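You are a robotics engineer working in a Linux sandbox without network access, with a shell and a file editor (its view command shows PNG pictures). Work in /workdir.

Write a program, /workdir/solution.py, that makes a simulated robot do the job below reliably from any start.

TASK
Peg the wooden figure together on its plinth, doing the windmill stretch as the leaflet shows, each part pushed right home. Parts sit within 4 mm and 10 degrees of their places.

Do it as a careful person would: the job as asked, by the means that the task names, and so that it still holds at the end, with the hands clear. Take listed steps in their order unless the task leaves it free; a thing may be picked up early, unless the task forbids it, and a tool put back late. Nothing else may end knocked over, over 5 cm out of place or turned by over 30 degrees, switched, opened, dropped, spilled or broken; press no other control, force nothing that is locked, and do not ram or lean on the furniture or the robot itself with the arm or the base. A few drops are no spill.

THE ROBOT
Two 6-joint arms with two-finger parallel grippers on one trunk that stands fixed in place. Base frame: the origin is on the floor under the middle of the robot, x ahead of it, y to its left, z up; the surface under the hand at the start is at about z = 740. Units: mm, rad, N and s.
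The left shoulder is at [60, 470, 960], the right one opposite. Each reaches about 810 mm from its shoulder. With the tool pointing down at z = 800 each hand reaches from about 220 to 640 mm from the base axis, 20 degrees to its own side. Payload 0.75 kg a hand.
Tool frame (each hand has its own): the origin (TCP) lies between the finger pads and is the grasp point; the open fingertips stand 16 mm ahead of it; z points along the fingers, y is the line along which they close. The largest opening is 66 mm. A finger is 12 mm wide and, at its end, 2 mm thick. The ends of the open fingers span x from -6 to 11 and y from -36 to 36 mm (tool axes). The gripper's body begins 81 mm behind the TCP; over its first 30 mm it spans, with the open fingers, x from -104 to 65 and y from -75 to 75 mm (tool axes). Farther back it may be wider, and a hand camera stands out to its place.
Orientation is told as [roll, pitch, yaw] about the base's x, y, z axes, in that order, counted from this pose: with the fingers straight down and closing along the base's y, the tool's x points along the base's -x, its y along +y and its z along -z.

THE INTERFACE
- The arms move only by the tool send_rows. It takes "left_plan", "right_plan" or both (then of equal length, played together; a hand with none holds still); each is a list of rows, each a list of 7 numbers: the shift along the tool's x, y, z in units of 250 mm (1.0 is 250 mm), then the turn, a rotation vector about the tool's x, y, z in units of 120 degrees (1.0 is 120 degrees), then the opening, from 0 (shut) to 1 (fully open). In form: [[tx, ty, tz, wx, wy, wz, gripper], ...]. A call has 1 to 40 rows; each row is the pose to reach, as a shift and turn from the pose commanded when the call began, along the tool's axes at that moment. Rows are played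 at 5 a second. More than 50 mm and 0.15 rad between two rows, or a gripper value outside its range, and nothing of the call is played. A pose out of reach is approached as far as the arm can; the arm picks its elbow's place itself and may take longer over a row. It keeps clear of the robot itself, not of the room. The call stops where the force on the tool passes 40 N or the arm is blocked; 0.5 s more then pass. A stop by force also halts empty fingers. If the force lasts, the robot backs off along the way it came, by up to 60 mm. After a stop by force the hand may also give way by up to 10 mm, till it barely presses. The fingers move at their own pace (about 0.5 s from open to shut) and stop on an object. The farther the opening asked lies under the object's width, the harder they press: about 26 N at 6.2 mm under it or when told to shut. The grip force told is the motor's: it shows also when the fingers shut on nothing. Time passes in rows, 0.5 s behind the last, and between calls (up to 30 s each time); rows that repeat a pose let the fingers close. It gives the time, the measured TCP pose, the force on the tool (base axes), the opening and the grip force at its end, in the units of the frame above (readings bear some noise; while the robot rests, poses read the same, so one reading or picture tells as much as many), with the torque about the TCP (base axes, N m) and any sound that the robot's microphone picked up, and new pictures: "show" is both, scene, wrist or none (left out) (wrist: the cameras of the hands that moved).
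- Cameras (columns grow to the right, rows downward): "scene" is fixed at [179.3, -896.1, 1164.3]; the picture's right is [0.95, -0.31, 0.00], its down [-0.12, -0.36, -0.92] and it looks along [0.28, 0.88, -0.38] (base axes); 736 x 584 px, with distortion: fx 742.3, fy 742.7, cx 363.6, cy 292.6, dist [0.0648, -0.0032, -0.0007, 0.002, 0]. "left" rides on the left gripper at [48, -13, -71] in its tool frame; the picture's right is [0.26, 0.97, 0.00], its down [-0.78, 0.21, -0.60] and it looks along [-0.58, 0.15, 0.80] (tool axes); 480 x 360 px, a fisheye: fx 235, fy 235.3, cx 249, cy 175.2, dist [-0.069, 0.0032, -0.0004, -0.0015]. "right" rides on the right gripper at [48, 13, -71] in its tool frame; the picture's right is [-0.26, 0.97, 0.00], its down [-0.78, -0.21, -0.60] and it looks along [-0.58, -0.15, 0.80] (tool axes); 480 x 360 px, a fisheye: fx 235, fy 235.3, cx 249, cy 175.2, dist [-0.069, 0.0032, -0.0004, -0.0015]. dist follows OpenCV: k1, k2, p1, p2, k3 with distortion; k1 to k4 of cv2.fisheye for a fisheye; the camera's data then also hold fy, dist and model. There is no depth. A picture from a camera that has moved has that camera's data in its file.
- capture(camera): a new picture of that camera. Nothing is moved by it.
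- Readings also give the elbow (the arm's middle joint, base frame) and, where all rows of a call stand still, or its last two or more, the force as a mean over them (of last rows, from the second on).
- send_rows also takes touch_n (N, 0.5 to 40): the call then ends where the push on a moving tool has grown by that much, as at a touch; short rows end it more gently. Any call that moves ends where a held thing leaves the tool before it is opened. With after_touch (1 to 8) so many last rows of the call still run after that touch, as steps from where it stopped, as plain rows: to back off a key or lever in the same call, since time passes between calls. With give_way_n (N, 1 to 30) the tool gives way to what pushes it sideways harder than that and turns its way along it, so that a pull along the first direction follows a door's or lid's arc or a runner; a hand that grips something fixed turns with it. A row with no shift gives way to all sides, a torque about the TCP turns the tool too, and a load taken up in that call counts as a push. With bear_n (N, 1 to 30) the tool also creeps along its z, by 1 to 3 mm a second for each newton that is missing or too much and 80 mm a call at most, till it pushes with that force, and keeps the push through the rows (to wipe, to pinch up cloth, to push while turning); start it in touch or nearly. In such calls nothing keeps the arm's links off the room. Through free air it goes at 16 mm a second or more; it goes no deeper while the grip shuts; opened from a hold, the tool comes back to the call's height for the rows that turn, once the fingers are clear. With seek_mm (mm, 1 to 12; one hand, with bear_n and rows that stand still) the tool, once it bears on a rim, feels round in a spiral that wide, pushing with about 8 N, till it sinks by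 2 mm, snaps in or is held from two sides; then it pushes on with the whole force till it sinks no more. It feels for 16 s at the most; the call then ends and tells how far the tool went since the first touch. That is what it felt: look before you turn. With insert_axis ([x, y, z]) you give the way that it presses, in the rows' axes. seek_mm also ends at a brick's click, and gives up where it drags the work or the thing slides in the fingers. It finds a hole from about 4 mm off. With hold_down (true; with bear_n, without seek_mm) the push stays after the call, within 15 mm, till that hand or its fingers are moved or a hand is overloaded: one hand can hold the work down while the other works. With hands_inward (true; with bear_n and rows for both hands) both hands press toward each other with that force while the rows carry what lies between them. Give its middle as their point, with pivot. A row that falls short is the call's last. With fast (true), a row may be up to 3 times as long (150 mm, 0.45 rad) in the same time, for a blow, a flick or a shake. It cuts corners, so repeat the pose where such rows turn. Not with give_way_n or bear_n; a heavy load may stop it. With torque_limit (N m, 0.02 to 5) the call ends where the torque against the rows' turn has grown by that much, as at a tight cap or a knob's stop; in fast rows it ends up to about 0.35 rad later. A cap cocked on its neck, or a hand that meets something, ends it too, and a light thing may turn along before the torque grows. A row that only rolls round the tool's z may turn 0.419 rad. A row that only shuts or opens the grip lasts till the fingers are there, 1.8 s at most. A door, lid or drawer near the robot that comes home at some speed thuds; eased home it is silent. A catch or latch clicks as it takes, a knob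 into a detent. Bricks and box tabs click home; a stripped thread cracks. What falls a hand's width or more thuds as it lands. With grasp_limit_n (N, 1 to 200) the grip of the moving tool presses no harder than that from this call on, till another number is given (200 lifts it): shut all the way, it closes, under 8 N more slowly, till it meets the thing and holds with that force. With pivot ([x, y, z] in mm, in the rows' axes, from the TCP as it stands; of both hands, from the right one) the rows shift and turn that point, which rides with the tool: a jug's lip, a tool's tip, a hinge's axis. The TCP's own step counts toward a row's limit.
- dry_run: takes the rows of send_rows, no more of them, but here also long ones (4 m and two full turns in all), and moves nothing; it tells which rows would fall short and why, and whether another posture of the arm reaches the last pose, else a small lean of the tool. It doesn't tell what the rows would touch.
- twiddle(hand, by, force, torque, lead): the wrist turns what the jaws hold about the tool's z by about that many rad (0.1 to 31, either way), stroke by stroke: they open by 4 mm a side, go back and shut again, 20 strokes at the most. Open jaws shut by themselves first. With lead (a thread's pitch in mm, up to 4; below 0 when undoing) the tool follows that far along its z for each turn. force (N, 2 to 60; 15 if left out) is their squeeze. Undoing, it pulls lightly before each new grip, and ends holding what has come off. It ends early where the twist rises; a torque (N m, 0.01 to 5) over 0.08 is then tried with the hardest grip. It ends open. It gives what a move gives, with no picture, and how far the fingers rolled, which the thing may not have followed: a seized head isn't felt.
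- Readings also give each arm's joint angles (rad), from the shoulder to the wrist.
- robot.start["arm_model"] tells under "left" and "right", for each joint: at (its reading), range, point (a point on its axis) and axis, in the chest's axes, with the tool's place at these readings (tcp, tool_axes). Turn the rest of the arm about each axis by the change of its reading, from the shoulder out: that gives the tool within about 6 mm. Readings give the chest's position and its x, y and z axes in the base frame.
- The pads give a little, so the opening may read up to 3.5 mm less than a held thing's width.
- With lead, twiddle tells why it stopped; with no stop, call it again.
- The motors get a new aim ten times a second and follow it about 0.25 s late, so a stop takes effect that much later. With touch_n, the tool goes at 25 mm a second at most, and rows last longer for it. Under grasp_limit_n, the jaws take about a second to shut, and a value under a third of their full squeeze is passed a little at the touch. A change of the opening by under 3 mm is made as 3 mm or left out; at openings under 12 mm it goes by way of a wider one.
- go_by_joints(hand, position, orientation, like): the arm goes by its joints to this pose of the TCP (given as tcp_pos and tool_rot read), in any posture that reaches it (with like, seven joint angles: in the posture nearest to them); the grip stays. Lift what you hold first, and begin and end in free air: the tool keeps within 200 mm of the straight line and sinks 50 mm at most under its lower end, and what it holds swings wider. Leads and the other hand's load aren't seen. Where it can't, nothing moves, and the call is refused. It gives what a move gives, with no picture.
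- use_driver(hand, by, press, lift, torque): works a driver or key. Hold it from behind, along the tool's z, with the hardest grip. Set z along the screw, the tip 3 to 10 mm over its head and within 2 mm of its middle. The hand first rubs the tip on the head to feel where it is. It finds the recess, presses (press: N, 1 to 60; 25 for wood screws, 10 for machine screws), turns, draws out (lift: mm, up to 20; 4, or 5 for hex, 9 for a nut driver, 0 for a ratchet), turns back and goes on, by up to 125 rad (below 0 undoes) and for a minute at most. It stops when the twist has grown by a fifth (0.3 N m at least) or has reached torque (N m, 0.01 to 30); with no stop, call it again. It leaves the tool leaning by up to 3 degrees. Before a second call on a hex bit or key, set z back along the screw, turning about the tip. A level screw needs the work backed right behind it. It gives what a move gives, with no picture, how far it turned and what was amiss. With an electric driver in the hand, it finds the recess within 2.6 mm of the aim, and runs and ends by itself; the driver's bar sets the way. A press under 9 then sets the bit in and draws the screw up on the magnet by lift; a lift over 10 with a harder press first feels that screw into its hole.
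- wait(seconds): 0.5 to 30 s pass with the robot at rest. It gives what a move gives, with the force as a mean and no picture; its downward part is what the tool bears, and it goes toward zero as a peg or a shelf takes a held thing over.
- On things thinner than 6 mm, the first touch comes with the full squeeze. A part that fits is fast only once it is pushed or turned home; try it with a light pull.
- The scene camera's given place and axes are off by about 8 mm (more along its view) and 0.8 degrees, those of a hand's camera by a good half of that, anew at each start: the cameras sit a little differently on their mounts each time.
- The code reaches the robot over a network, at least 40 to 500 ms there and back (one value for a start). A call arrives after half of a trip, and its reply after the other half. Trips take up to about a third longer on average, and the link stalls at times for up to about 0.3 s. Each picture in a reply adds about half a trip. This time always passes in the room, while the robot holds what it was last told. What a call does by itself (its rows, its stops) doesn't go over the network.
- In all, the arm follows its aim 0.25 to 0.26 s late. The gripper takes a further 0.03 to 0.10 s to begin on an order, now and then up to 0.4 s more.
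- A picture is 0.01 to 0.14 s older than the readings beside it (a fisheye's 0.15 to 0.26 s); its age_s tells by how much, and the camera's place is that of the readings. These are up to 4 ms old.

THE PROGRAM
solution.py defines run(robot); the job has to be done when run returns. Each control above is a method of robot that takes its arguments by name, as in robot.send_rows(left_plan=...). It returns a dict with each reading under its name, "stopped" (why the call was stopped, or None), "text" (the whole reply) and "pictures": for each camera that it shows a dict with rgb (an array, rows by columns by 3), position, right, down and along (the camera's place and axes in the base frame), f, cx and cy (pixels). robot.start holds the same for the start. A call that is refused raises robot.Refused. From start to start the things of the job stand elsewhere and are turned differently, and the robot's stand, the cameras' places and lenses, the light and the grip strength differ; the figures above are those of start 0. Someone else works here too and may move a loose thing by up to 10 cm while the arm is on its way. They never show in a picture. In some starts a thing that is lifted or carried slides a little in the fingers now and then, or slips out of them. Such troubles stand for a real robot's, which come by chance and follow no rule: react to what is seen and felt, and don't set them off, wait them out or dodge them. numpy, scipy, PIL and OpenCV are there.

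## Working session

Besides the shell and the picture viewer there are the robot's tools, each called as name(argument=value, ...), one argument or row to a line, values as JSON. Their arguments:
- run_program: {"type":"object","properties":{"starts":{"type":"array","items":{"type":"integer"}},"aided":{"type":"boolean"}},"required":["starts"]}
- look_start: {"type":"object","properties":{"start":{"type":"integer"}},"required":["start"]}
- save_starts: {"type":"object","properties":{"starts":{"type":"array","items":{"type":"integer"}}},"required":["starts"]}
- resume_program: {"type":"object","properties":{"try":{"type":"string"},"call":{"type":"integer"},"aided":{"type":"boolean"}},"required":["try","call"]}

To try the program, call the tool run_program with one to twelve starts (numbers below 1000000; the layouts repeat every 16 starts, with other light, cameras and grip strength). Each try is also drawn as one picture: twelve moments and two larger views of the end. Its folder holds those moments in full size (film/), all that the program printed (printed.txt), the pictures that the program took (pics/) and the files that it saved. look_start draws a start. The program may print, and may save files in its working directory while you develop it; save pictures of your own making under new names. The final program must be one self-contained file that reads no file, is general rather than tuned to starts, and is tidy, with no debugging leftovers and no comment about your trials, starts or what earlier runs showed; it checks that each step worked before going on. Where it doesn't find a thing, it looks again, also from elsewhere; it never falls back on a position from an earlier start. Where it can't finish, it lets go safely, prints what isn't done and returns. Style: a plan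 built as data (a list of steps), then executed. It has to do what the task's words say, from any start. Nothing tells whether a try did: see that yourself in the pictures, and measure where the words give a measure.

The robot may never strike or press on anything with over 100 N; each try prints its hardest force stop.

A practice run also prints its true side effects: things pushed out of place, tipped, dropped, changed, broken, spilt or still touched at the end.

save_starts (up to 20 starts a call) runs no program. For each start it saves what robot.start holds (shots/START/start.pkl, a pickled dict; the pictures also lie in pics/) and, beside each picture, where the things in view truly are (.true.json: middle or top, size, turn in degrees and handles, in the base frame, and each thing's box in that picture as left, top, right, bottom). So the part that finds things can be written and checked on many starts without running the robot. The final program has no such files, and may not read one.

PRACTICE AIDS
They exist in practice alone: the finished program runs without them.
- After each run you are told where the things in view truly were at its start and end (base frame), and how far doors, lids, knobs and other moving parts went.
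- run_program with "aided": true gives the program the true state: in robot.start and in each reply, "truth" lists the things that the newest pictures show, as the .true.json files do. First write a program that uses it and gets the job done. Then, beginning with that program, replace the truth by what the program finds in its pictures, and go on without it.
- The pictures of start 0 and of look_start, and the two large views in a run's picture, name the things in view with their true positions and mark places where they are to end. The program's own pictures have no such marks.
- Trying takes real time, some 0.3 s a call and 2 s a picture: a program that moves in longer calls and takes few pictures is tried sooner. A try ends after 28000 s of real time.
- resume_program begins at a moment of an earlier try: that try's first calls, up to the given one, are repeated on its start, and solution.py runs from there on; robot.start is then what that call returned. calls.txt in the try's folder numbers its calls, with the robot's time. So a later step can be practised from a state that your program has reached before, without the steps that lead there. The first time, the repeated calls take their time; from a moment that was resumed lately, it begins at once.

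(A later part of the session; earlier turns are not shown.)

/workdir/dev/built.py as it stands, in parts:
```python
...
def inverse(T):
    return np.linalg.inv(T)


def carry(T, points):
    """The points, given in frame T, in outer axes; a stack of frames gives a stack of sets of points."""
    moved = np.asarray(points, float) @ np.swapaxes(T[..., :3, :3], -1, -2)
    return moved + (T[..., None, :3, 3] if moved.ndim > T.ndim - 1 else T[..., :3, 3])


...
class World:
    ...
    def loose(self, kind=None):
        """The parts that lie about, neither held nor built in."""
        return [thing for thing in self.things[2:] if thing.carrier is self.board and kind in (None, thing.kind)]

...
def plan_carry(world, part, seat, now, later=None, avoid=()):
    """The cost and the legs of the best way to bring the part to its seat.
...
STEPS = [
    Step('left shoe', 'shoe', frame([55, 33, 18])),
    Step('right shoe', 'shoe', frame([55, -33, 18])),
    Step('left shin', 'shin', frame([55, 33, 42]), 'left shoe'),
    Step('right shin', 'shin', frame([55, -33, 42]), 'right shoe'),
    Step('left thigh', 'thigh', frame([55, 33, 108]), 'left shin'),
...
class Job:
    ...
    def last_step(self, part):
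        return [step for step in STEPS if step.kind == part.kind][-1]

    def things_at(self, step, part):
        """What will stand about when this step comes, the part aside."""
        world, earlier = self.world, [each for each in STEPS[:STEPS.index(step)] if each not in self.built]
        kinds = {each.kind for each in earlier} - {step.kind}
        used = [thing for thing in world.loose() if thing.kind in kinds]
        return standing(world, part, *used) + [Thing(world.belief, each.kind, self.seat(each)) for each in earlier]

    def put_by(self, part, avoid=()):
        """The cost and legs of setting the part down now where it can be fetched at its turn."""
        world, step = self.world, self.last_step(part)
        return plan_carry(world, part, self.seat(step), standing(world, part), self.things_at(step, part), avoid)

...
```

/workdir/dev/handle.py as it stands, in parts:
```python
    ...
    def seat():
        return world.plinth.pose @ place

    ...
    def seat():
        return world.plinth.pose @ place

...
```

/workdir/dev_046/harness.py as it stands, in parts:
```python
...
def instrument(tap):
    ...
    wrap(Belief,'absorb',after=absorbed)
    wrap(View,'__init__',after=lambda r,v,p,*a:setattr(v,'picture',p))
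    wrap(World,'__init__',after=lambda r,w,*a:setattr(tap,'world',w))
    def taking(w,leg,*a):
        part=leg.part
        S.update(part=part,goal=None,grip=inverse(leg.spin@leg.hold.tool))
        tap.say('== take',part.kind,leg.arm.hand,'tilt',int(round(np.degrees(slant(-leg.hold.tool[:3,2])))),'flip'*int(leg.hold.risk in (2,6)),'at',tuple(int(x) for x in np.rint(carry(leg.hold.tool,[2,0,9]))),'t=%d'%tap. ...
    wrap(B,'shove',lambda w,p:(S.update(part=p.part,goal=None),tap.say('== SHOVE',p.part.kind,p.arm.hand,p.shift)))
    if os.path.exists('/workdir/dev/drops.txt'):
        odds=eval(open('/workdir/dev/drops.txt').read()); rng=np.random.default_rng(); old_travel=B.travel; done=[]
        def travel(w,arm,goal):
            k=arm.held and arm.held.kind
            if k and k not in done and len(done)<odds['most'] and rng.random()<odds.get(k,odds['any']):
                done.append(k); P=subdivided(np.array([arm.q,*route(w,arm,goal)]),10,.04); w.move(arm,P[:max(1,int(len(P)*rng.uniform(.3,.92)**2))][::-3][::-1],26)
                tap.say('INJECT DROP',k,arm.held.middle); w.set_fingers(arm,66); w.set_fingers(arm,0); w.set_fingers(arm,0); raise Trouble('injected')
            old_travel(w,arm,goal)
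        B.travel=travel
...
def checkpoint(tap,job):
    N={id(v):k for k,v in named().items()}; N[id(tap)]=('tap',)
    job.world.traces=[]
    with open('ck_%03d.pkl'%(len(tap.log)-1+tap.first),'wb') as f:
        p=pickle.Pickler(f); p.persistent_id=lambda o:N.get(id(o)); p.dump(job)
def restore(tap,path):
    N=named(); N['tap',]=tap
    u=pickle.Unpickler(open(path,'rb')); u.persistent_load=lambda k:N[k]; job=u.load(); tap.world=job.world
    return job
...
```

run_program(
  starts=[176,178,180,181,183,184,186,187,190,191],
  aided=true,
)

```text
start 176: the program ran to its end; ended at 897 s after 632 calls; force stops 0; side effects: none; picture: runs/054_start176/film.png
truly, at the start (base frame, mm): toy shoe middle [552.0, -172.0, 766.0], turned -78.0 degrees; toy shoe middle [268.0, -378.0, 766.0], turned 139.0 degrees; figure shin middle [376.0, 76.0, 787.0], turned -172.0 degrees; figure shin middle [361.0, -364.0, 787.0], turned -10.0 degrees; figure thigh middle [309.0, 50.0, 789.0], turned -121.0 degrees; figure thigh middle [510.0, -402.0, 789.0], turned -13.0 degrees; hip block middle [516.0, -291.0, 771.0], turned 163.0 degrees; pegged arm middle [550.0, 140.0, 821.0], turned -90.0 degrees; figure trunk middle [498.0, 50.0, 807.0], turned -90.0 degrees; wristband arm middle [560.0, -380.0, 813.0], turned -90.0 degrees; figure head middle [555.0, -48.0, 780.0], turned 58.0 degrees; weighted plinth middle [410.0, -125.0, 763.0], turned -90.0 degrees; figure kit board middle [435.0, -125.0, 778.0], turned -90.0 degrees; kneading disc middle [320.0, -525.0, 751.0], turned -90.0 degrees; kneading disc middle [438.0, -525.0, 751.0], turned -90.0 degrees; figure leaflet middle [761.0, -218.0, 873.0], turned -99.0 degrees
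truly, at the end (base frame, mm): toy shoe middle [452.0, -158.0, 784.0], turned -90.0 degrees; toy shoe middle [451.0, -92.0, 784.0], turned -89.0 degrees; figure shin middle [466.0, -158.0, 829.0], turned -145.0 degrees; figure shin middle [465.0, -91.0, 829.0], turned 171.0 degrees; figure thigh middle [465.0, -91.0, 897.0], turned -36.0 degrees; figure thigh middle [466.0, -158.0, 897.0], turned 147.0 degrees; hip block middle [466.0, -124.0, 949.0], turned -90.0 degrees; pegged arm middle [366.0, -125.0, 839.0], turned -51.0 degrees; figure trunk middle [404.0, -125.0, 959.0], turned -90.0 degrees; wristband arm middle [366.0, -125.0, 1071.0], turned -134.0 degrees; figure head middle [308.0, -125.0, 961.0], turned -177.0 degrees; kneading disc middle [320.0, -525.0, 751.0], turned -90.0 degrees; massage knob middle [291.0, -620.0, 753.0], turned 90.0 degrees; kneading disc middle [438.0, -525.0, 751.0], turned -90.0 degrees; massage knob middle [291.0, -680.0, 753.0], turned 90.0 degrees; idler gear middle [545.0, -510.0, 750.0], turned -90.0 degrees
the figure is built

start 178: the program ran to its end; ended at 1023 s after 646 calls; force stops 0; side effects: none; picture: runs/054_start178/film.png
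truly, at the start (base frame, mm): toy shoe middle [361.0, -4.0, 766.0], turned 36.0 degrees; toy shoe middle [276.0, -243.0, 766.0], turned -169.0 degrees; figure shin middle [503.0, 110.0, 787.0], turned 5.0 degrees; figure shin middle [337.0, -311.0, 787.0], turned 165.0 degrees; figure thigh middle [392.0, 118.0, 789.0], turned 145.0 degrees; figure thigh middle [424.0, -465.0, 789.0], turned -139.0 degrees; hip block middle [549.0, -339.0, 771.0], turned -111.0 degrees; pegged arm middle [550.0, 90.0, 821.0], turned -90.0 degrees; figure trunk middle [498.0, 0.0, 807.0], turned -90.0 degrees; wristband arm middle [560.0, -430.0, 813.0], turned -90.0 degrees; figure head middle [549.0, -166.0, 780.0], turned 129.0 degrees; weighted plinth middle [410.0, -175.0, 763.0], turned -90.0 degrees; figure kit board middle [435.0, -175.0, 778.0], turned -90.0 degrees; idler gear middle [545.0, -560.0, 750.0], turned -90.0 degrees; kneading disc middle [438.0, -575.0, 751.0], turned -90.0 degrees; figure leaflet middle [767.0, -112.0, 873.0], turned -78.0 degrees
truly, at the end (base frame, mm): toy shoe middle [451.0, -208.0, 784.0], turned -90.0 degrees; toy shoe middle [452.0, -142.0, 784.0], turned -90.0 degrees; figure shin middle [465.0, -208.0, 829.0], turned 131.0 degrees; figure shin middle [466.0, -142.0, 829.0], turned -158.0 degrees; figure thigh middle [465.0, -208.0, 897.0], turned -137.0 degrees; figure thigh middle [466.0, -142.0, 897.0], turned -76.0 degrees; hip block middle [466.0, -174.0, 949.0], turned -90.0 degrees; pegged arm middle [365.0, -175.0, 839.0], turned -85.0 degrees; figure trunk middle [404.0, -175.0, 959.0], turned -90.0 degrees; wristband arm middle [365.0, -175.0, 1071.0], turned -31.0 degrees; figure head middle [308.0, -175.0, 961.0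], turned -117.0 degrees; kneading disc middle [320.0, -575.0, 751.0], turned -90.0 degrees; kneading disc middle [438.0, -575.0, 751.0], turned -90.0 degrees; massage knob middle [291.0, -670.0, 753.0], turned 90.0 degrees; massage knob middle [291.0, -730.0, 753.0], turned 90.0 degrees; idler gear middle [545.0, -560.0, 750.0], turned -90.0 degrees
the figure is built

start 180: the program ran to its end; ended at 1099 s after 689 calls; force stops 0; side effects: none; picture: runs/054_start180/film.png
truly, at the start (base frame, mm): toy shoe middle [320.0, -99.0, 766.0], turned 147.0 degrees; toy shoe middle [525.0, -332.0, 766.0], turned -137.0 degrees; figure shin middle [412.0, 51.0, 787.0], turned -161.0 degrees; figure shin middle [405.0, -315.0, 787.0], turned -155.0 degrees; figure thigh middle [536.0, 146.0, 789.0], turned -96.0 degrees; figure thigh middle [550.0, -417.0, 789.0], turned -88.0 degrees; hip block middle [623.0, -172.0, 771.0], turned -87.0 degrees; pegged arm middle [600.0, 140.0, 821.0], turned -90.0 degrees; figure trunk middle [548.0, 50.0, 807.0], turned -90.0 degrees; wristband arm middle [610.0, -380.0, 813.0], turned -90.0 degrees; figure head middle [540.0, -251.0, 780.0], turned 169.0 degrees; weighted plinth middle [460.0, -125.0, 763.0], turned -90.0 degrees; figure kit board middle [485.0, -125.0, 778.0], turned -90.0 degrees; kneading disc middle [370.0, -525.0, 751.0], turned -90.0 degrees; kneading disc middle [488.0, -525.0, 751.0], turned -90.0 degrees; idler gear middle [595.0, -510.0, 750.0], turned -90.0 degrees
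truly, at the end (base frame, mm): toy shoe middle [501.0, -159.0, 784.0], turned -90.0 degrees; toy shoe middle [502.0, -93.0, 784.0], turned -90.0 degrees; figure shin middle [516.0, -159.0, 829.0], turned 146.0 degrees; figure shin middle [516.0, -92.0, 829.0], turned -74.0 degrees; figure thigh middle [516.0, -158.0, 897.0], turned -127.0 degrees; figure thigh middle [516.0, -93.0, 897.0], turned -24.0 degrees; hip block middle [516.0, -125.0, 949.0], turned -90.0 degrees; pegged arm middle [416.0, -125.0, 839.0], turned -69.0 degrees; figure trunk middle [454.0, -125.0, 959.0], turned -90.0 degrees; wristband arm middle [416.0, -125.0, 1071.0], turned -33.0 degrees; figure head middle [358.0, -125.0, 962.0], turned -89.0 degrees; kneading disc middle [370.0, -525.0, 751.0], turned -90.0 degrees; massage knob middle [341.0, -620.0, 753.0], turned 90.0 degrees; massage knob middle [341.0, -680.0, 753.0], turned 90.0 degrees; kneading disc middle [488.0, -525.0, 751.0], turned -90.0 degrees; massage knob middle [341.0, -740.0, 753.0], turned 90.0 degrees
the figure is built

start 181: the program ran to its end; ended at 1366 s after 786 calls; force stops 1, the hardest at 40 N; side effects: none; picture: runs/054_start181/film.png
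truly, at the start (base frame, mm): toy shoe middle [407.0, 239.0, 766.0], turned -93.0 degrees; toy shoe middle [652.0, -288.0, 762.0], turned -88.0 degrees; figure shin middle [326.0, 7.0, 787.0], turned 120.0 degrees; figure shin middle [361.0, -288.0, 779.0], turned 3.0 degrees; figure thigh middle [402.0, 167.0, 789.0], turned -27.0 degrees; figure thigh middle [507.0, -210.0, 789.0], turned 115.0 degrees; hip block middle [591.0, -124.0, 771.0], turned 85.0 degrees; pegged arm middle [600.0, 290.0, 821.0], turned -90.0 degrees; figure trunk middle [548.0, 200.0, 807.0], turned -90.0 degrees; wristband arm middle [610.0, -230.0, 813.0], turned -90.0 degrees; figure head middle [320.0, 72.0, 780.0], turned 15.0 degrees; weighted plinth middle [460.0, 25.0, 763.0], turned -90.0 degrees; figure kit board middle [485.0, 25.0, 778.0], turned -90.0 degrees; kneading disc middle [370.0, -375.0, 751.0], turned -90.0 degrees; kneading disc middle [488.0, -375.0, 751.0], turned -90.0 degrees
truly, at the end (base frame, mm): toy shoe middle [502.0, 58.0, 784.0], turned -90.0 degrees; toy shoe middle [502.0, -8.0, 784.0], turned -90.0 degrees; figure shin middle [516.0, 58.0, 829.0], turned -177.0 degrees; figure shin middle [516.0, -8.0, 829.0], turned -104.0 degrees; figure thigh middle [516.0, 59.0, 897.0], turned -123.0 degrees; figure thigh middle [516.0, -8.0, 897.0], turned -129.0 degrees; hip block middle [516.0, 26.0, 949.0], turned -90.0 degrees; pegged arm middle [416.0, 25.0, 839.0], turned -18.0 degrees; figure trunk middle [455.0, 25.0, 960.0], turned -90.0 degrees; wristband arm middle [417.0, 25.0, 1071.0], turned 0.0 degrees; figure head middle [359.0, 25.0, 962.0], turned -75.0 degrees; massage knob middle [341.0, -470.0, 753.0], turned 90.0 degrees; massage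 knob middle [341.0, -530.0, 753.0], turned 90.0 degrees; massage knob middle [341.0, -590.0, 753.0], turned 90.0 degrees; kneading disc middle [370.0, -375.0, 751.0], turned -90.0 degrees; massage knob middle [341.0, -650.0, 753.0], turned 90.0 degrees
the figure is built

start 183: the program ran to its end; ended at 1110 s after 728 calls; force stops 0; side effects: none; picture: runs/054_start183/film.png
truly, at the start (base frame, mm): toy shoe middle [378.0, 214.0, 766.0], turned 37.0 degrees; toy shoe middle [560.0, -332.0, 766.0], turned -174.0 degrees; figure shin middle [379.0, 143.0, 787.0], turned 56.0 degrees; figure shin middle [408.0, -206.0, 787.0], turned -30.0 degrees; figure thigh middle [357.0, 80.0, 789.0], turned -5.0 degrees; figure thigh middle [702.0, -349.0, 776.0], turned -104.0 degrees; hip block middle [613.0, -127.0, 771.0], turned -99.0 degrees; pegged arm middle [600.0, 190.0, 821.0], turned -90.0 degrees; figure trunk middle [548.0, 100.0, 807.0], turned -90.0 degrees; wristband arm middle [610.0, -330.0, 813.0], turned -90.0 degrees; figure head middle [355.0, -344.0, 780.0], turned 30.0 degrees; weighted plinth middle [460.0, -75.0, 763.0], turned -90.0 degrees; figure kit board middle [485.0, -75.0, 778.0], turned -90.0 degrees; kneading disc middle [370.0, -475.0, 751.0], turned -90.0 degrees; kneading disc middle [488.0, -475.0, 751.0], turned -90.0 degrees
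truly, at the end (base frame, mm): toy shoe middle [502.0, -108.0, 784.0], turned -90.0 degrees; toy shoe middle [502.0, -42.0, 784.0], turned -90.0 degrees; figure shin middle [516.0, -107.0, 829.0], turned 47.0 degrees; figure shin middle [516.0, -42.0, 829.0], turned 51.0 degrees; figure thigh middle [516.0, -41.0, 897.0], turned -71.0 degrees; figure thigh middle [515.0, -107.0, 897.0], turned -35.0 degrees; hip block middle [516.0, -74.0, 949.0], turned -90.0 degrees; pegged arm middle [415.0, -75.0, 839.0], turned -48.0 degrees; figure trunk middle [454.0, -75.0, 959.0], turned -90.0 degrees; wristband arm middle [416.0, -75.0, 1071.0], turned 16.0 degrees; figure head middle [358.0, -75.0, 961.0], turned -88.0 degrees; kneading disc middle [370.0, -475.0, 751.0], turned -90.0 degrees; massage knob middle [341.0, -570.0, 753.0], turned 90.0 degrees; massage knob middle [341.0, -630.0, 753.0], turned 90.0 degrees; kneading disc middle [488.0, -475.0, 751.0], turned -90.0 degrees; massage knob middle [341.0, -690.0, 753.0], turned 90.0 degrees
the figure is built

start 184: the program ran to its end; ended at 1162 s after 604 calls; force stops 0; side effects: none; picture: runs/054_start184/film.png
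truly, at the start (base frame, mm): toy shoe middle [442.0, -335.0, 766.0], turned 42.0 degrees; toy shoe middle [328.0, -414.0, 766.0], turned 110.0 degrees; figure shin middle [353.0, 108.0, 787.0], turned -47.0 degrees; figure shin middle [361.0, -343.0, 787.0], turned -69.0 degrees; figure thigh middle [462.0, 113.0, 789.0], turned -156.0 degrees; figure thigh middle [425.0, -412.0, 789.0], turned 147.0 degrees; hip block middle [615.0, -322.0, 771.0], turned -84.0 degrees; pegged arm middle [600.0, 90.0, 821.0], turned -90.0 degrees; figure trunk middle [548.0, 0.0, 807.0], turned -90.0 degrees; wristband arm middle [610.0, -430.0, 813.0], turned -90.0 degrees; figure head middle [524.0, -298.0, 780.0], turned -74.0 degrees; weighted plinth middle [460.0, -175.0, 763.0], turned -90.0 degrees; figure kit board middle [485.0, -175.0, 778.0], turned -90.0 degrees; kneading disc middle [370.0, -575.0, 751.0], turned -90.0 degrees
truly, at the end (base frame, mm): toy shoe middle [501.0, -208.0, 784.0], turned -91.0 degrees; toy shoe middle [501.0, -142.0, 784.0], turned -90.0 degrees; figure shin middle [515.0, -208.0, 829.0], turned -23.0 degrees; figure shin middle [515.0, -142.0, 829.0], turned 116.0 degrees; figure thigh middle [515.0, -208.0, 897.0], turned -90.0 degrees; figure thigh middle [516.0, -141.0, 897.0], turned 15.0 degrees; hip block middle [515.0, -175.0, 949.0], turned 90.0 degrees; pegged arm middle [415.0, -175.0, 839.0], turned -169.0 degrees; figure trunk middle [454.0, -175.0, 959.0], turned -90.0 degrees; wristband arm middle [415.0, -175.0, 1071.0], turned -114.0 degrees; figure head middle [357.0, -175.0, 961.0], turned -36.0 degrees; kneading disc middle [370.0, -575.0, 751.0], turned -90.0 degrees; massage knob middle [341.0, -670.0, 753.0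], turned 90.0 degrees
the figure is built

start 186: the program ran to its end; ended at 974 s after 664 calls; force stops 0; side effects: none; picture: runs/054_start186/film.png
truly, at the start (base frame, mm): toy shoe middle [325.0, 51.0, 766.0], turned 73.0 degrees; toy shoe middle [402.0, -294.0, 766.0], turned 5.0 degrees; figure shin middle [426.0, 196.0, 787.0], turned -46.0 degrees; figure shin middle [534.0, -373.0, 787.0], turned -87.0 degrees; figure thigh middle [525.0, 202.0, 789.0], turned -98.0 degrees; figure thigh middle [338.0, -323.0, 789.0], turned 38.0 degrees; hip block middle [583.0, -228.0, 771.0], turned 175.0 degrees; pegged arm middle [600.0, 190.0, 821.0], turned -90.0 degrees; figure trunk middle [548.0, 100.0, 807.0], turned -90.0 degrees; wristband arm middle [610.0, -330.0, 813.0], turned -90.0 degrees; figure head middle [416.0, 66.0, 780.0], turned -52.0 degrees; weighted plinth middle [460.0, -75.0, 763.0], turned -90.0 degrees; figure kit board middle [485.0, -75.0, 778.0], turned -90.0 degrees; kneading disc middle [370.0, -475.0, 751.0], turned -90.0 degrees; kneading disc middle [488.0, -475.0, 751.0], turned -90.0 degrees; idler gear middle [595.0, -460.0, 750.0], turned -90.0 degrees
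truly, at the end (base frame, mm): toy shoe middle [502.0, -108.0, 784.0], turned -90.0 degrees; toy shoe middle [502.0, -42.0, 784.0], turned -89.0 degrees; figure shin middle [516.0, -108.0, 829.0], turned -98.0 degrees; figure shin middle [516.0, -42.0, 829.0], turned -13.0 degrees; figure thigh middle [516.0, -42.0, 897.0], turned -68.0 degrees; figure thigh middle [516.0, -108.0, 897.0], turned -179.0 degrees; hip block middle [516.0, -74.0, 949.0], turned -90.0 degrees; pegged arm middle [416.0, -75.0, 839.0], turned -103.0 degrees; figure trunk middle [454.0, -75.0, 960.0], turned -90.0 degrees; wristband arm middle [416.0, -75.0, 1071.0], turned -26.0 degrees; figure head middle [358.0, -75.0, 961.0], turned -92.0 degrees; kneading disc middle [370.0, -475.0, 751.0], turned -90.0 degrees; massage knob middle [341.0, -570.0, 753.0], turned 90.0 degrees; massage knob middle [341.0, -630.0, 753.0], turned 90.0 degrees; kneading disc middle [488.0, -475.0, 751.0], turned -90.0 degrees; massage knob middle [341.0, -690.0, 753.0], turned 90.0 degrees
the figure is built

start 187: the program ran to its end; ended at 1037 s after 620 calls; force stops 0; side effects: none; picture: runs/054_start187/film.png
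truly, at the start (base frame, mm): toy shoe middle [390.0, 98.0, 766.0], turned 174.0 degrees; toy shoe middle [486.0, -424.0, 766.0], turned -61.0 degrees; figure shin middle [279.0, -247.0, 787.0], turned -169.0 degrees; figure shin middle [401.0, -285.0, 787.0], turned -38.0 degrees; figure thigh middle [649.0, 89.0, 759.0], turned -86.0 degrees; figure thigh middle [267.0, -318.0, 789.0], turned -88.0 degrees; hip block middle [550.0, -320.0, 771.0], turned -90.0 degrees; pegged arm middle [550.0, 90.0, 821.0], turned -90.0 degrees; figure trunk middle [498.0, 0.0, 807.0], turned -90.0 degrees; wristband arm middle [560.0, -430.0, 813.0], turned -90.0 degrees; figure head middle [357.0, -343.0, 780.0], turned 95.0 degrees; weighted plinth middle [410.0, -175.0, 763.0], turned -90.0 degrees; figure kit board middle [435.0, -175.0, 778.0], turned -90.0 degrees; kneading disc middle [438.0, -575.0, 751.0], turned -90.0 degrees; idler gear middle [545.0, -560.0, 750.0], turned -90.0 degrees; kneading disc middle [320.0, -575.0, 751.0], turned -90.0 degrees
truly, at the end (base frame, mm): toy shoe middle [451.0, -208.0, 784.0], turned -90.0 degrees; toy shoe middle [452.0, -143.0, 784.0], turned -87.0 degrees; figure shin middle [466.0, -208.0, 829.0], turned 87.0 degrees; figure shin middle [466.0, -142.0, 829.0], turned -72.0 degrees; figure thigh middle [466.0, -208.0, 897.0], turned 61.0 degrees; figure thigh middle [466.0, -142.0, 897.0], turned 166.0 degrees; hip block middle [466.0, -175.0, 949.0], turned 90.0 degrees; pegged arm middle [366.0, -175.0, 839.0], turned -151.0 degrees; figure trunk middle [404.0, -175.0, 959.0], turned -90.0 degrees; wristband arm middle [366.0, -175.0, 1071.0], turned 24.0 degrees; figure head middle [308.0, -175.0, 961.0], turned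 95.0 degrees; kneading disc middle [320.0, -575.0, 751.0], turned -90.0 degrees; kneading disc middle [438.0, -575.0, 751.0], turned -90.0 degrees; massage knob middle [291.0, -670.0, 753.0], turned 90.0 degrees; massage knob middle [291.0, -730.0, 753.0], turned 90.0 degrees; idler gear middle [545.0, -560.0, 750.0], turned -90.0 degrees
the figure is built

start 190: the program ran to its end; ended at 960 s after 638 calls; force stops 0; side effects: none; picture: runs/054_start190/film.png
truly, at the start (base frame, mm): toy shoe middle [596.0, -109.0, 766.0], turned 155.0 degrees; toy shoe middle [277.0, -402.0, 766.0], turned 13.0 degrees; figure shin middle [367.0, 165.0, 787.0], turned 112.0 degrees; figure shin middle [462.0, -313.0, 787.0], turned -81.0 degrees; figure thigh middle [478.0, 150.0, 789.0], turned -25.0 degrees; figure thigh middle [374.0, -492.0, 759.0], turned -7.0 degrees; hip block middle [545.0, -255.0, 771.0], turned -2.0 degrees; pegged arm middle [550.0, 140.0, 821.0], turned -90.0 degrees; figure trunk middle [439.0, 34.0, 789.0], turned 84.0 degrees; wristband arm middle [560.0, -380.0, 813.0], turned -90.0 degrees; figure head middle [312.0, 3.0, 780.0], turned -52.0 degrees; weighted plinth middle [410.0, -125.0, 763.0], turned -90.0 degrees; figure kit board middle [435.0, -125.0, 778.0], turned -90.0 degrees
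truly, at the end (base frame, mm): toy shoe middle [451.0, -158.0, 784.0], turned -88.0 degrees; toy shoe middle [452.0, -92.0, 784.0], turned -89.0 degrees; figure shin middle [465.0, -158.0, 829.0], turned 158.0 degrees; figure shin middle [466.0, -91.0, 829.0], turned 113.0 degrees; figure thigh middle [466.0, -91.0, 897.0], turned -8.0 degrees; figure thigh middle [465.0, -158.0, 897.0], turned 128.0 degrees; hip block middle [466.0, -124.0, 949.0], turned 90.0 degrees; pegged arm middle [365.0, -125.0, 839.0], turned -90.0 degrees; figure trunk middle [404.0, -125.0, 959.0], turned -89.0 degrees; wristband arm middle [365.0, -125.0, 1071.0], turned 14.0 degrees; figure head middle [308.0, -126.0, 961.0], turned -90.0 degrees; kneading disc middle [325.0, -522.0, 751.0], turned -94.0 degrees; massage knob middle [291.0, -620.0, 753.0], turned 90.0 degrees; kneading disc middle [439.0, -525.0, 751.0], turned -90.0 degrees; massage knob middle [291.0, -680.0, 753.0], turned 90.0 degrees; idler gear middle [545.0, -510.0, 750.0], turned -90.0 degrees
the figure is built

start 191: the program ran to its end; ended at 1150 s after 647 calls; force stops 0; side effects: none; picture: runs/054_start191/film.png
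truly, at the start (base frame, mm): toy shoe middle [360.0, 94.0, 766.0], turned 5.0 degrees; toy shoe middle [423.0, -417.0, 766.0], turned -2.0 degrees; figure shin middle [435.0, 32.0, 787.0], turned -92.0 degrees; figure shin middle [331.0, -168.0, 787.0], turned -113.0 degrees; figure thigh middle [651.0, 137.0, 789.0], turned -89.0 degrees; figure thigh middle [405.0, -240.0, 789.0], turned -163.0 degrees; hip block middle [536.0, -274.0, 771.0], turned 87.0 degrees; pegged arm middle [600.0, 140.0, 821.0], turned -90.0 degrees; figure trunk middle [548.0, 50.0, 807.0], turned -90.0 degrees; wristband arm middle [610.0, -380.0, 813.0], turned -90.0 degrees; figure head middle [623.0, -127.0, 780.0], turned -10.0 degrees; weighted plinth middle [460.0, -125.0, 763.0], turned -90.0 degrees; figure kit board middle [485.0, -125.0, 778.0], turned -90.0 degrees; kneading disc middle [370.0, -525.0, 751.0], turned -90.0 degrees
truly, at the end (base frame, mm): toy shoe middle [501.0, -158.0, 784.0], turned -90.0 degrees; toy shoe middle [502.0, -92.0, 784.0], turned -90.0 degrees; figure shin middle [515.0, -158.0, 829.0], turned -121.0 degrees; figure shin middle [516.0, -92.0, 829.0], turned -52.0 degrees; figure thigh middle [515.0, -158.0, 897.0], turned 180.0 degrees; figure thigh middle [516.0, -92.0, 897.0], turned -65.0 degrees; hip block middle [516.0, -125.0, 949.0], turned 90.0 degrees; pegged arm middle [415.0, -125.0, 839.0], turned -66.0 degrees; figure trunk middle [454.0, -125.0, 959.0], turned -90.0 degrees; wristband arm middle [416.0, -125.0, 1071.0], turned -29.0 degrees; figure head middle [632.0, -54.0, 768.0], turned -6.0 degrees; kneading disc middle [370.0, -525.0, 751.0], turned -90.0 degrees; massage knob middle [341.0, -620.0, 753.0], turned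 90.0 degrees; massage knob middle [341.0, -680.0, 753.0], turned 90.0 degrees; kneading disc middle [488.0, -525.0, 751.0], turned -90.0 degrees
not done: head
```

```bash
cd /workdir; for r in runs/054_*; do echo $r $(grep -c "PUSH False" $r/notes.txt) pushfalse; grep "TROUBLE\|RESEAT\|SHOVE" $r/notes.txt | cut -c1-130; done; grep "== take\|plan " runs/054_start191/notes.txt | tail -32
```

```text
runs/054_start176 0 pushfalse
runs/054_start178 0 pushfalse
[563] TROUBLE there is no clear way for the right arm
runs/054_start180 1 pushfalse
runs/054_start181 1 pushfalse
[254] TROUBLE the shin lies otherwise than it seemed
[564] TROUBLE the left arm stopped: stopped in row 5 (left hand): the held thing left the tool; the commanded pose is now the meas
[608] TROUBLE the left arm stopped: stopped in row 5 (left hand): the force on the tool passed its limit at 40 N (the readings are
runs/054_start183 0 pushfalse
runs/054_start184 0 pushfalse
runs/054_start186 0 pushfalse
runs/054_start187 0 pushfalse
runs/054_start190 0 pushfalse
[433] TROUBLE the left arm stopped: stopped in row 5 (left hand): the held thing left the tool; the commanded pose is now the meas
runs/054_start191 2 pushfalse
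[624] == SHOVE head right [-9.5 44.   0. ]
[641] TROUBLE there is no way to carry the head
[643] TROUBLE there is no way to carry the head
[644] TROUBLE there is no way to carry the head
[645] TROUBLE there is no way to carry the head
[646] TROUBLE there is no way to carry the head
[647] TROUBLE there is no way to carry the head
[23]    plan thigh 29 2 legs 1s
[23]    plan thigh 29 2 legs 1s
[23] == take shoe right tilt 0  at (-2, 0, 12) t=69 -> seat
[152] == take shoe right tilt 30 flip at (0, 0, 13) t=269 -> seat
[194] == take shin right tilt 45  at (3, 0, 43) t=340 -> seat
[236] == take shin right tilt 45  at (3, 0, 43) t=414 -> seat
[284]    plan thigh 28 2 legs 1s
[284] == take thigh right tilt 45  at (3, 0, 45) t=485 -> seat
[328]    plan thigh 28 2 legs 1s
[328] == take thigh left tilt 60  at (-2, 0, 81) t=551 -> [351.6  95.1 748.9]
[365] == take thigh right tilt 30  at (2, 0, 45) t=621 -> seat
[423] == take hip block right tilt 20  at (0, 1, 15) t=714 -> seat
[466] == take pegged arm left tilt 45  at (3, 0, 63) t=778 -> seat
[511] == take trunk left tilt 55  at (25, 0, 51) t=854 -> [328.6  -4.8 756.3]
[544] == take trunk right tilt 35  at (26, 0, 54) t=915 -> seat
[587] == take wristband arm right tilt 60  at (3, 0, 60) t=994 -> seat
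[624]    plan head inf 0 legs 1s
[641]    plan head inf 0 legs 1s
[643]    plan head inf 0 legs 1s
[644]    plan head inf 0 legs 1s
[645]    plan head inf 0 legs 1s
[646]    plan head inf 0 legs 1s
[647]    plan head inf 0 legs 1s
```

```bash
cd /workdir && ls runs/054_start191/ck_* | xargs -n1 basename | tr '\n' ' '; cat > tools/foresee.py <<'EOF'
"""foresee.py RUN: foreseen cost of each loose part at each checkpoint."""
import sys,glob; sys.path[:0]=['/workdir/dev']
from harness import *
class T: pass
for ck in sorted(glob.glob(f'/workdir/runs/{sys.argv[1]}/ck_*.pkl')):
    job=restore(T(),ck); w=job.world; out=[]
    for p in w.loose():
        if len(sys.argv)>2 and p.kind not in sys.argv[2:]: continue
        last=job.last_step(p)
        if not all(b in [s.name for s in STEPS] for b in last.below): continue
        c,legs=plan_carry(w,p,job.seat(last),job.things_at(last,p))
        out.append('%s %.0f(%d)'%(p.kind,c,len(legs))+(' by %.0f %s'%(job.put_by(p)[0],carry(inverse(w.board.pose),p.middle)) if len(sys.argv)>2 else ''))
    print(ck[-7:-4],*out,flush=True)
EOF
python3 tools/foresee.py 054_start191 head; awk -v a=620 -v b=642 '{n=substr($1,2)+0} n>=a&&n<=b' runs/054_start191/notes.txt | cut -c1-170
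```

```text
ck_022.pkl ck_151.pkl ck_193.pkl ck_235.pkl ck_283.pkl ck_327.pkl ck_364.pkl ck_422.pkl ck_465.pkl ck_510.pkl ck_543.pkl ck_586.pkl ck_623.pkl ck_638.pkl ck_642.pkl ck_643.pkl ck_644.pkl ck_645.pkl ck_646.pkl 022 head 19(1) by 18 [164.6  -0.8  30.9]
151 head 20(1) by 18 [163.4  -1.9  31.2]
193 head inf(0) by 18 [163.2  -1.9  31.2]
235 head inf(0) by 19 [163.3  -1.8  31.2]
283 head inf(0) by 26 [163.4  -1.8  31.2]
327 head inf(0) by inf [163.5  -1.7  31.2]
364 head inf(0) by inf [163.4  -1.7  31.2]
422 head inf(0) by inf [163.4  -1.8  31.2]
465 head inf(0) by inf [163.3  -1.8  31.2]
510 head inf(0) by inf [163.4  -1.7  31.2]
543 head inf(0) by inf [163.4  -1.7  31.2]
586 head inf(0) by inf [163.5  -1.9  31.2]
623 head inf(0) by inf [163.5  -1.8  31.2]
638
642 head inf(0) by inf [174.   67.6  18.1]
643 head inf(0) by inf [174.3  67.5  18.2]
644 head inf(0) by inf [174.3  67.5  18.2]
645 head inf(0) by inf [174.3  67.5  18.2]
646 head inf(0) by inf [174.4  67.5  18.2]
[621]    plinth [ 0.2  0.3  0.3 -0.   0.   0. ] true [ 460 -125  763] yaw0 tilt0 foot749
[623]    look 109/110 47/48 wristband arm mid[ 412.7 -123.8 1071.2] rel[-0.2 -0.3  0.1 -0.1 -0.1 -0.1] true [ 416 -125 1071] yaw61 tilt0 foot1007 
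[624]    look    
[624]    plan head inf 0 legs 1s
[624] == SHOVE head right [-9.5 44.   0. ]
[627]    look 36/39 head mid[ 620.5 -125.   780. ] tilt0.0 true [ 623 -127  780] yaw80 tilt0 foot749 
[629]    look 37/40 head mid[ 620.5 -125.1  780. ] tilt0.0 true [ 623 -127  780] yaw80 tilt0 foot749 
[631]    look 46/47 head mid[ 620.4 -125.1  780. ] tilt0.1 true [ 623 -127  780] yaw80 tilt0 foot749 
[632]    inch [ 0.2  0.2 -0.9 -0.2 -0.4 -0.2] dq [  3.5   1.   23.8   7.8 -18.7 -11. ] ov0.0
[633]    look 36/42 head mid[ 620.4 -125.1  780. ] tilt0.1 true [ 623 -127  780] yaw80 tilt0 foot749 
[635]    look 31/40 head mid[ 620.3 -125.1  780. ] tilt0.1 true [ 623 -127  780] yaw80 tilt0 foot749 
[636]    inch [ 0.9  0.4  1.9 -0.4 -0.8 -0.7] dq [ 85.3  -1.6  -8.2  21.3 -84.5  35. ] ov0.0
[639]    look    BAD shoe:9/33
[639]    find head 1.06 1 views [635.6 -49.1 766.4] tilt 108 true [632 -54 768] yaw84 tilt104 foot736
[639]    find head 1.01 1 views [637.6 -46.3 765.4] tilt 111 true [632 -54 768] yaw84 tilt104 foot736
[641]    look    
[641]    find head 1.14 2 views [630.8 -55.6 766.9] tilt 119 true [632 -54 768] yaw84 tilt104 foot736
[641]    plan head inf 0 legs 1s
[641] TROUBLE there is no way to carry the head
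```

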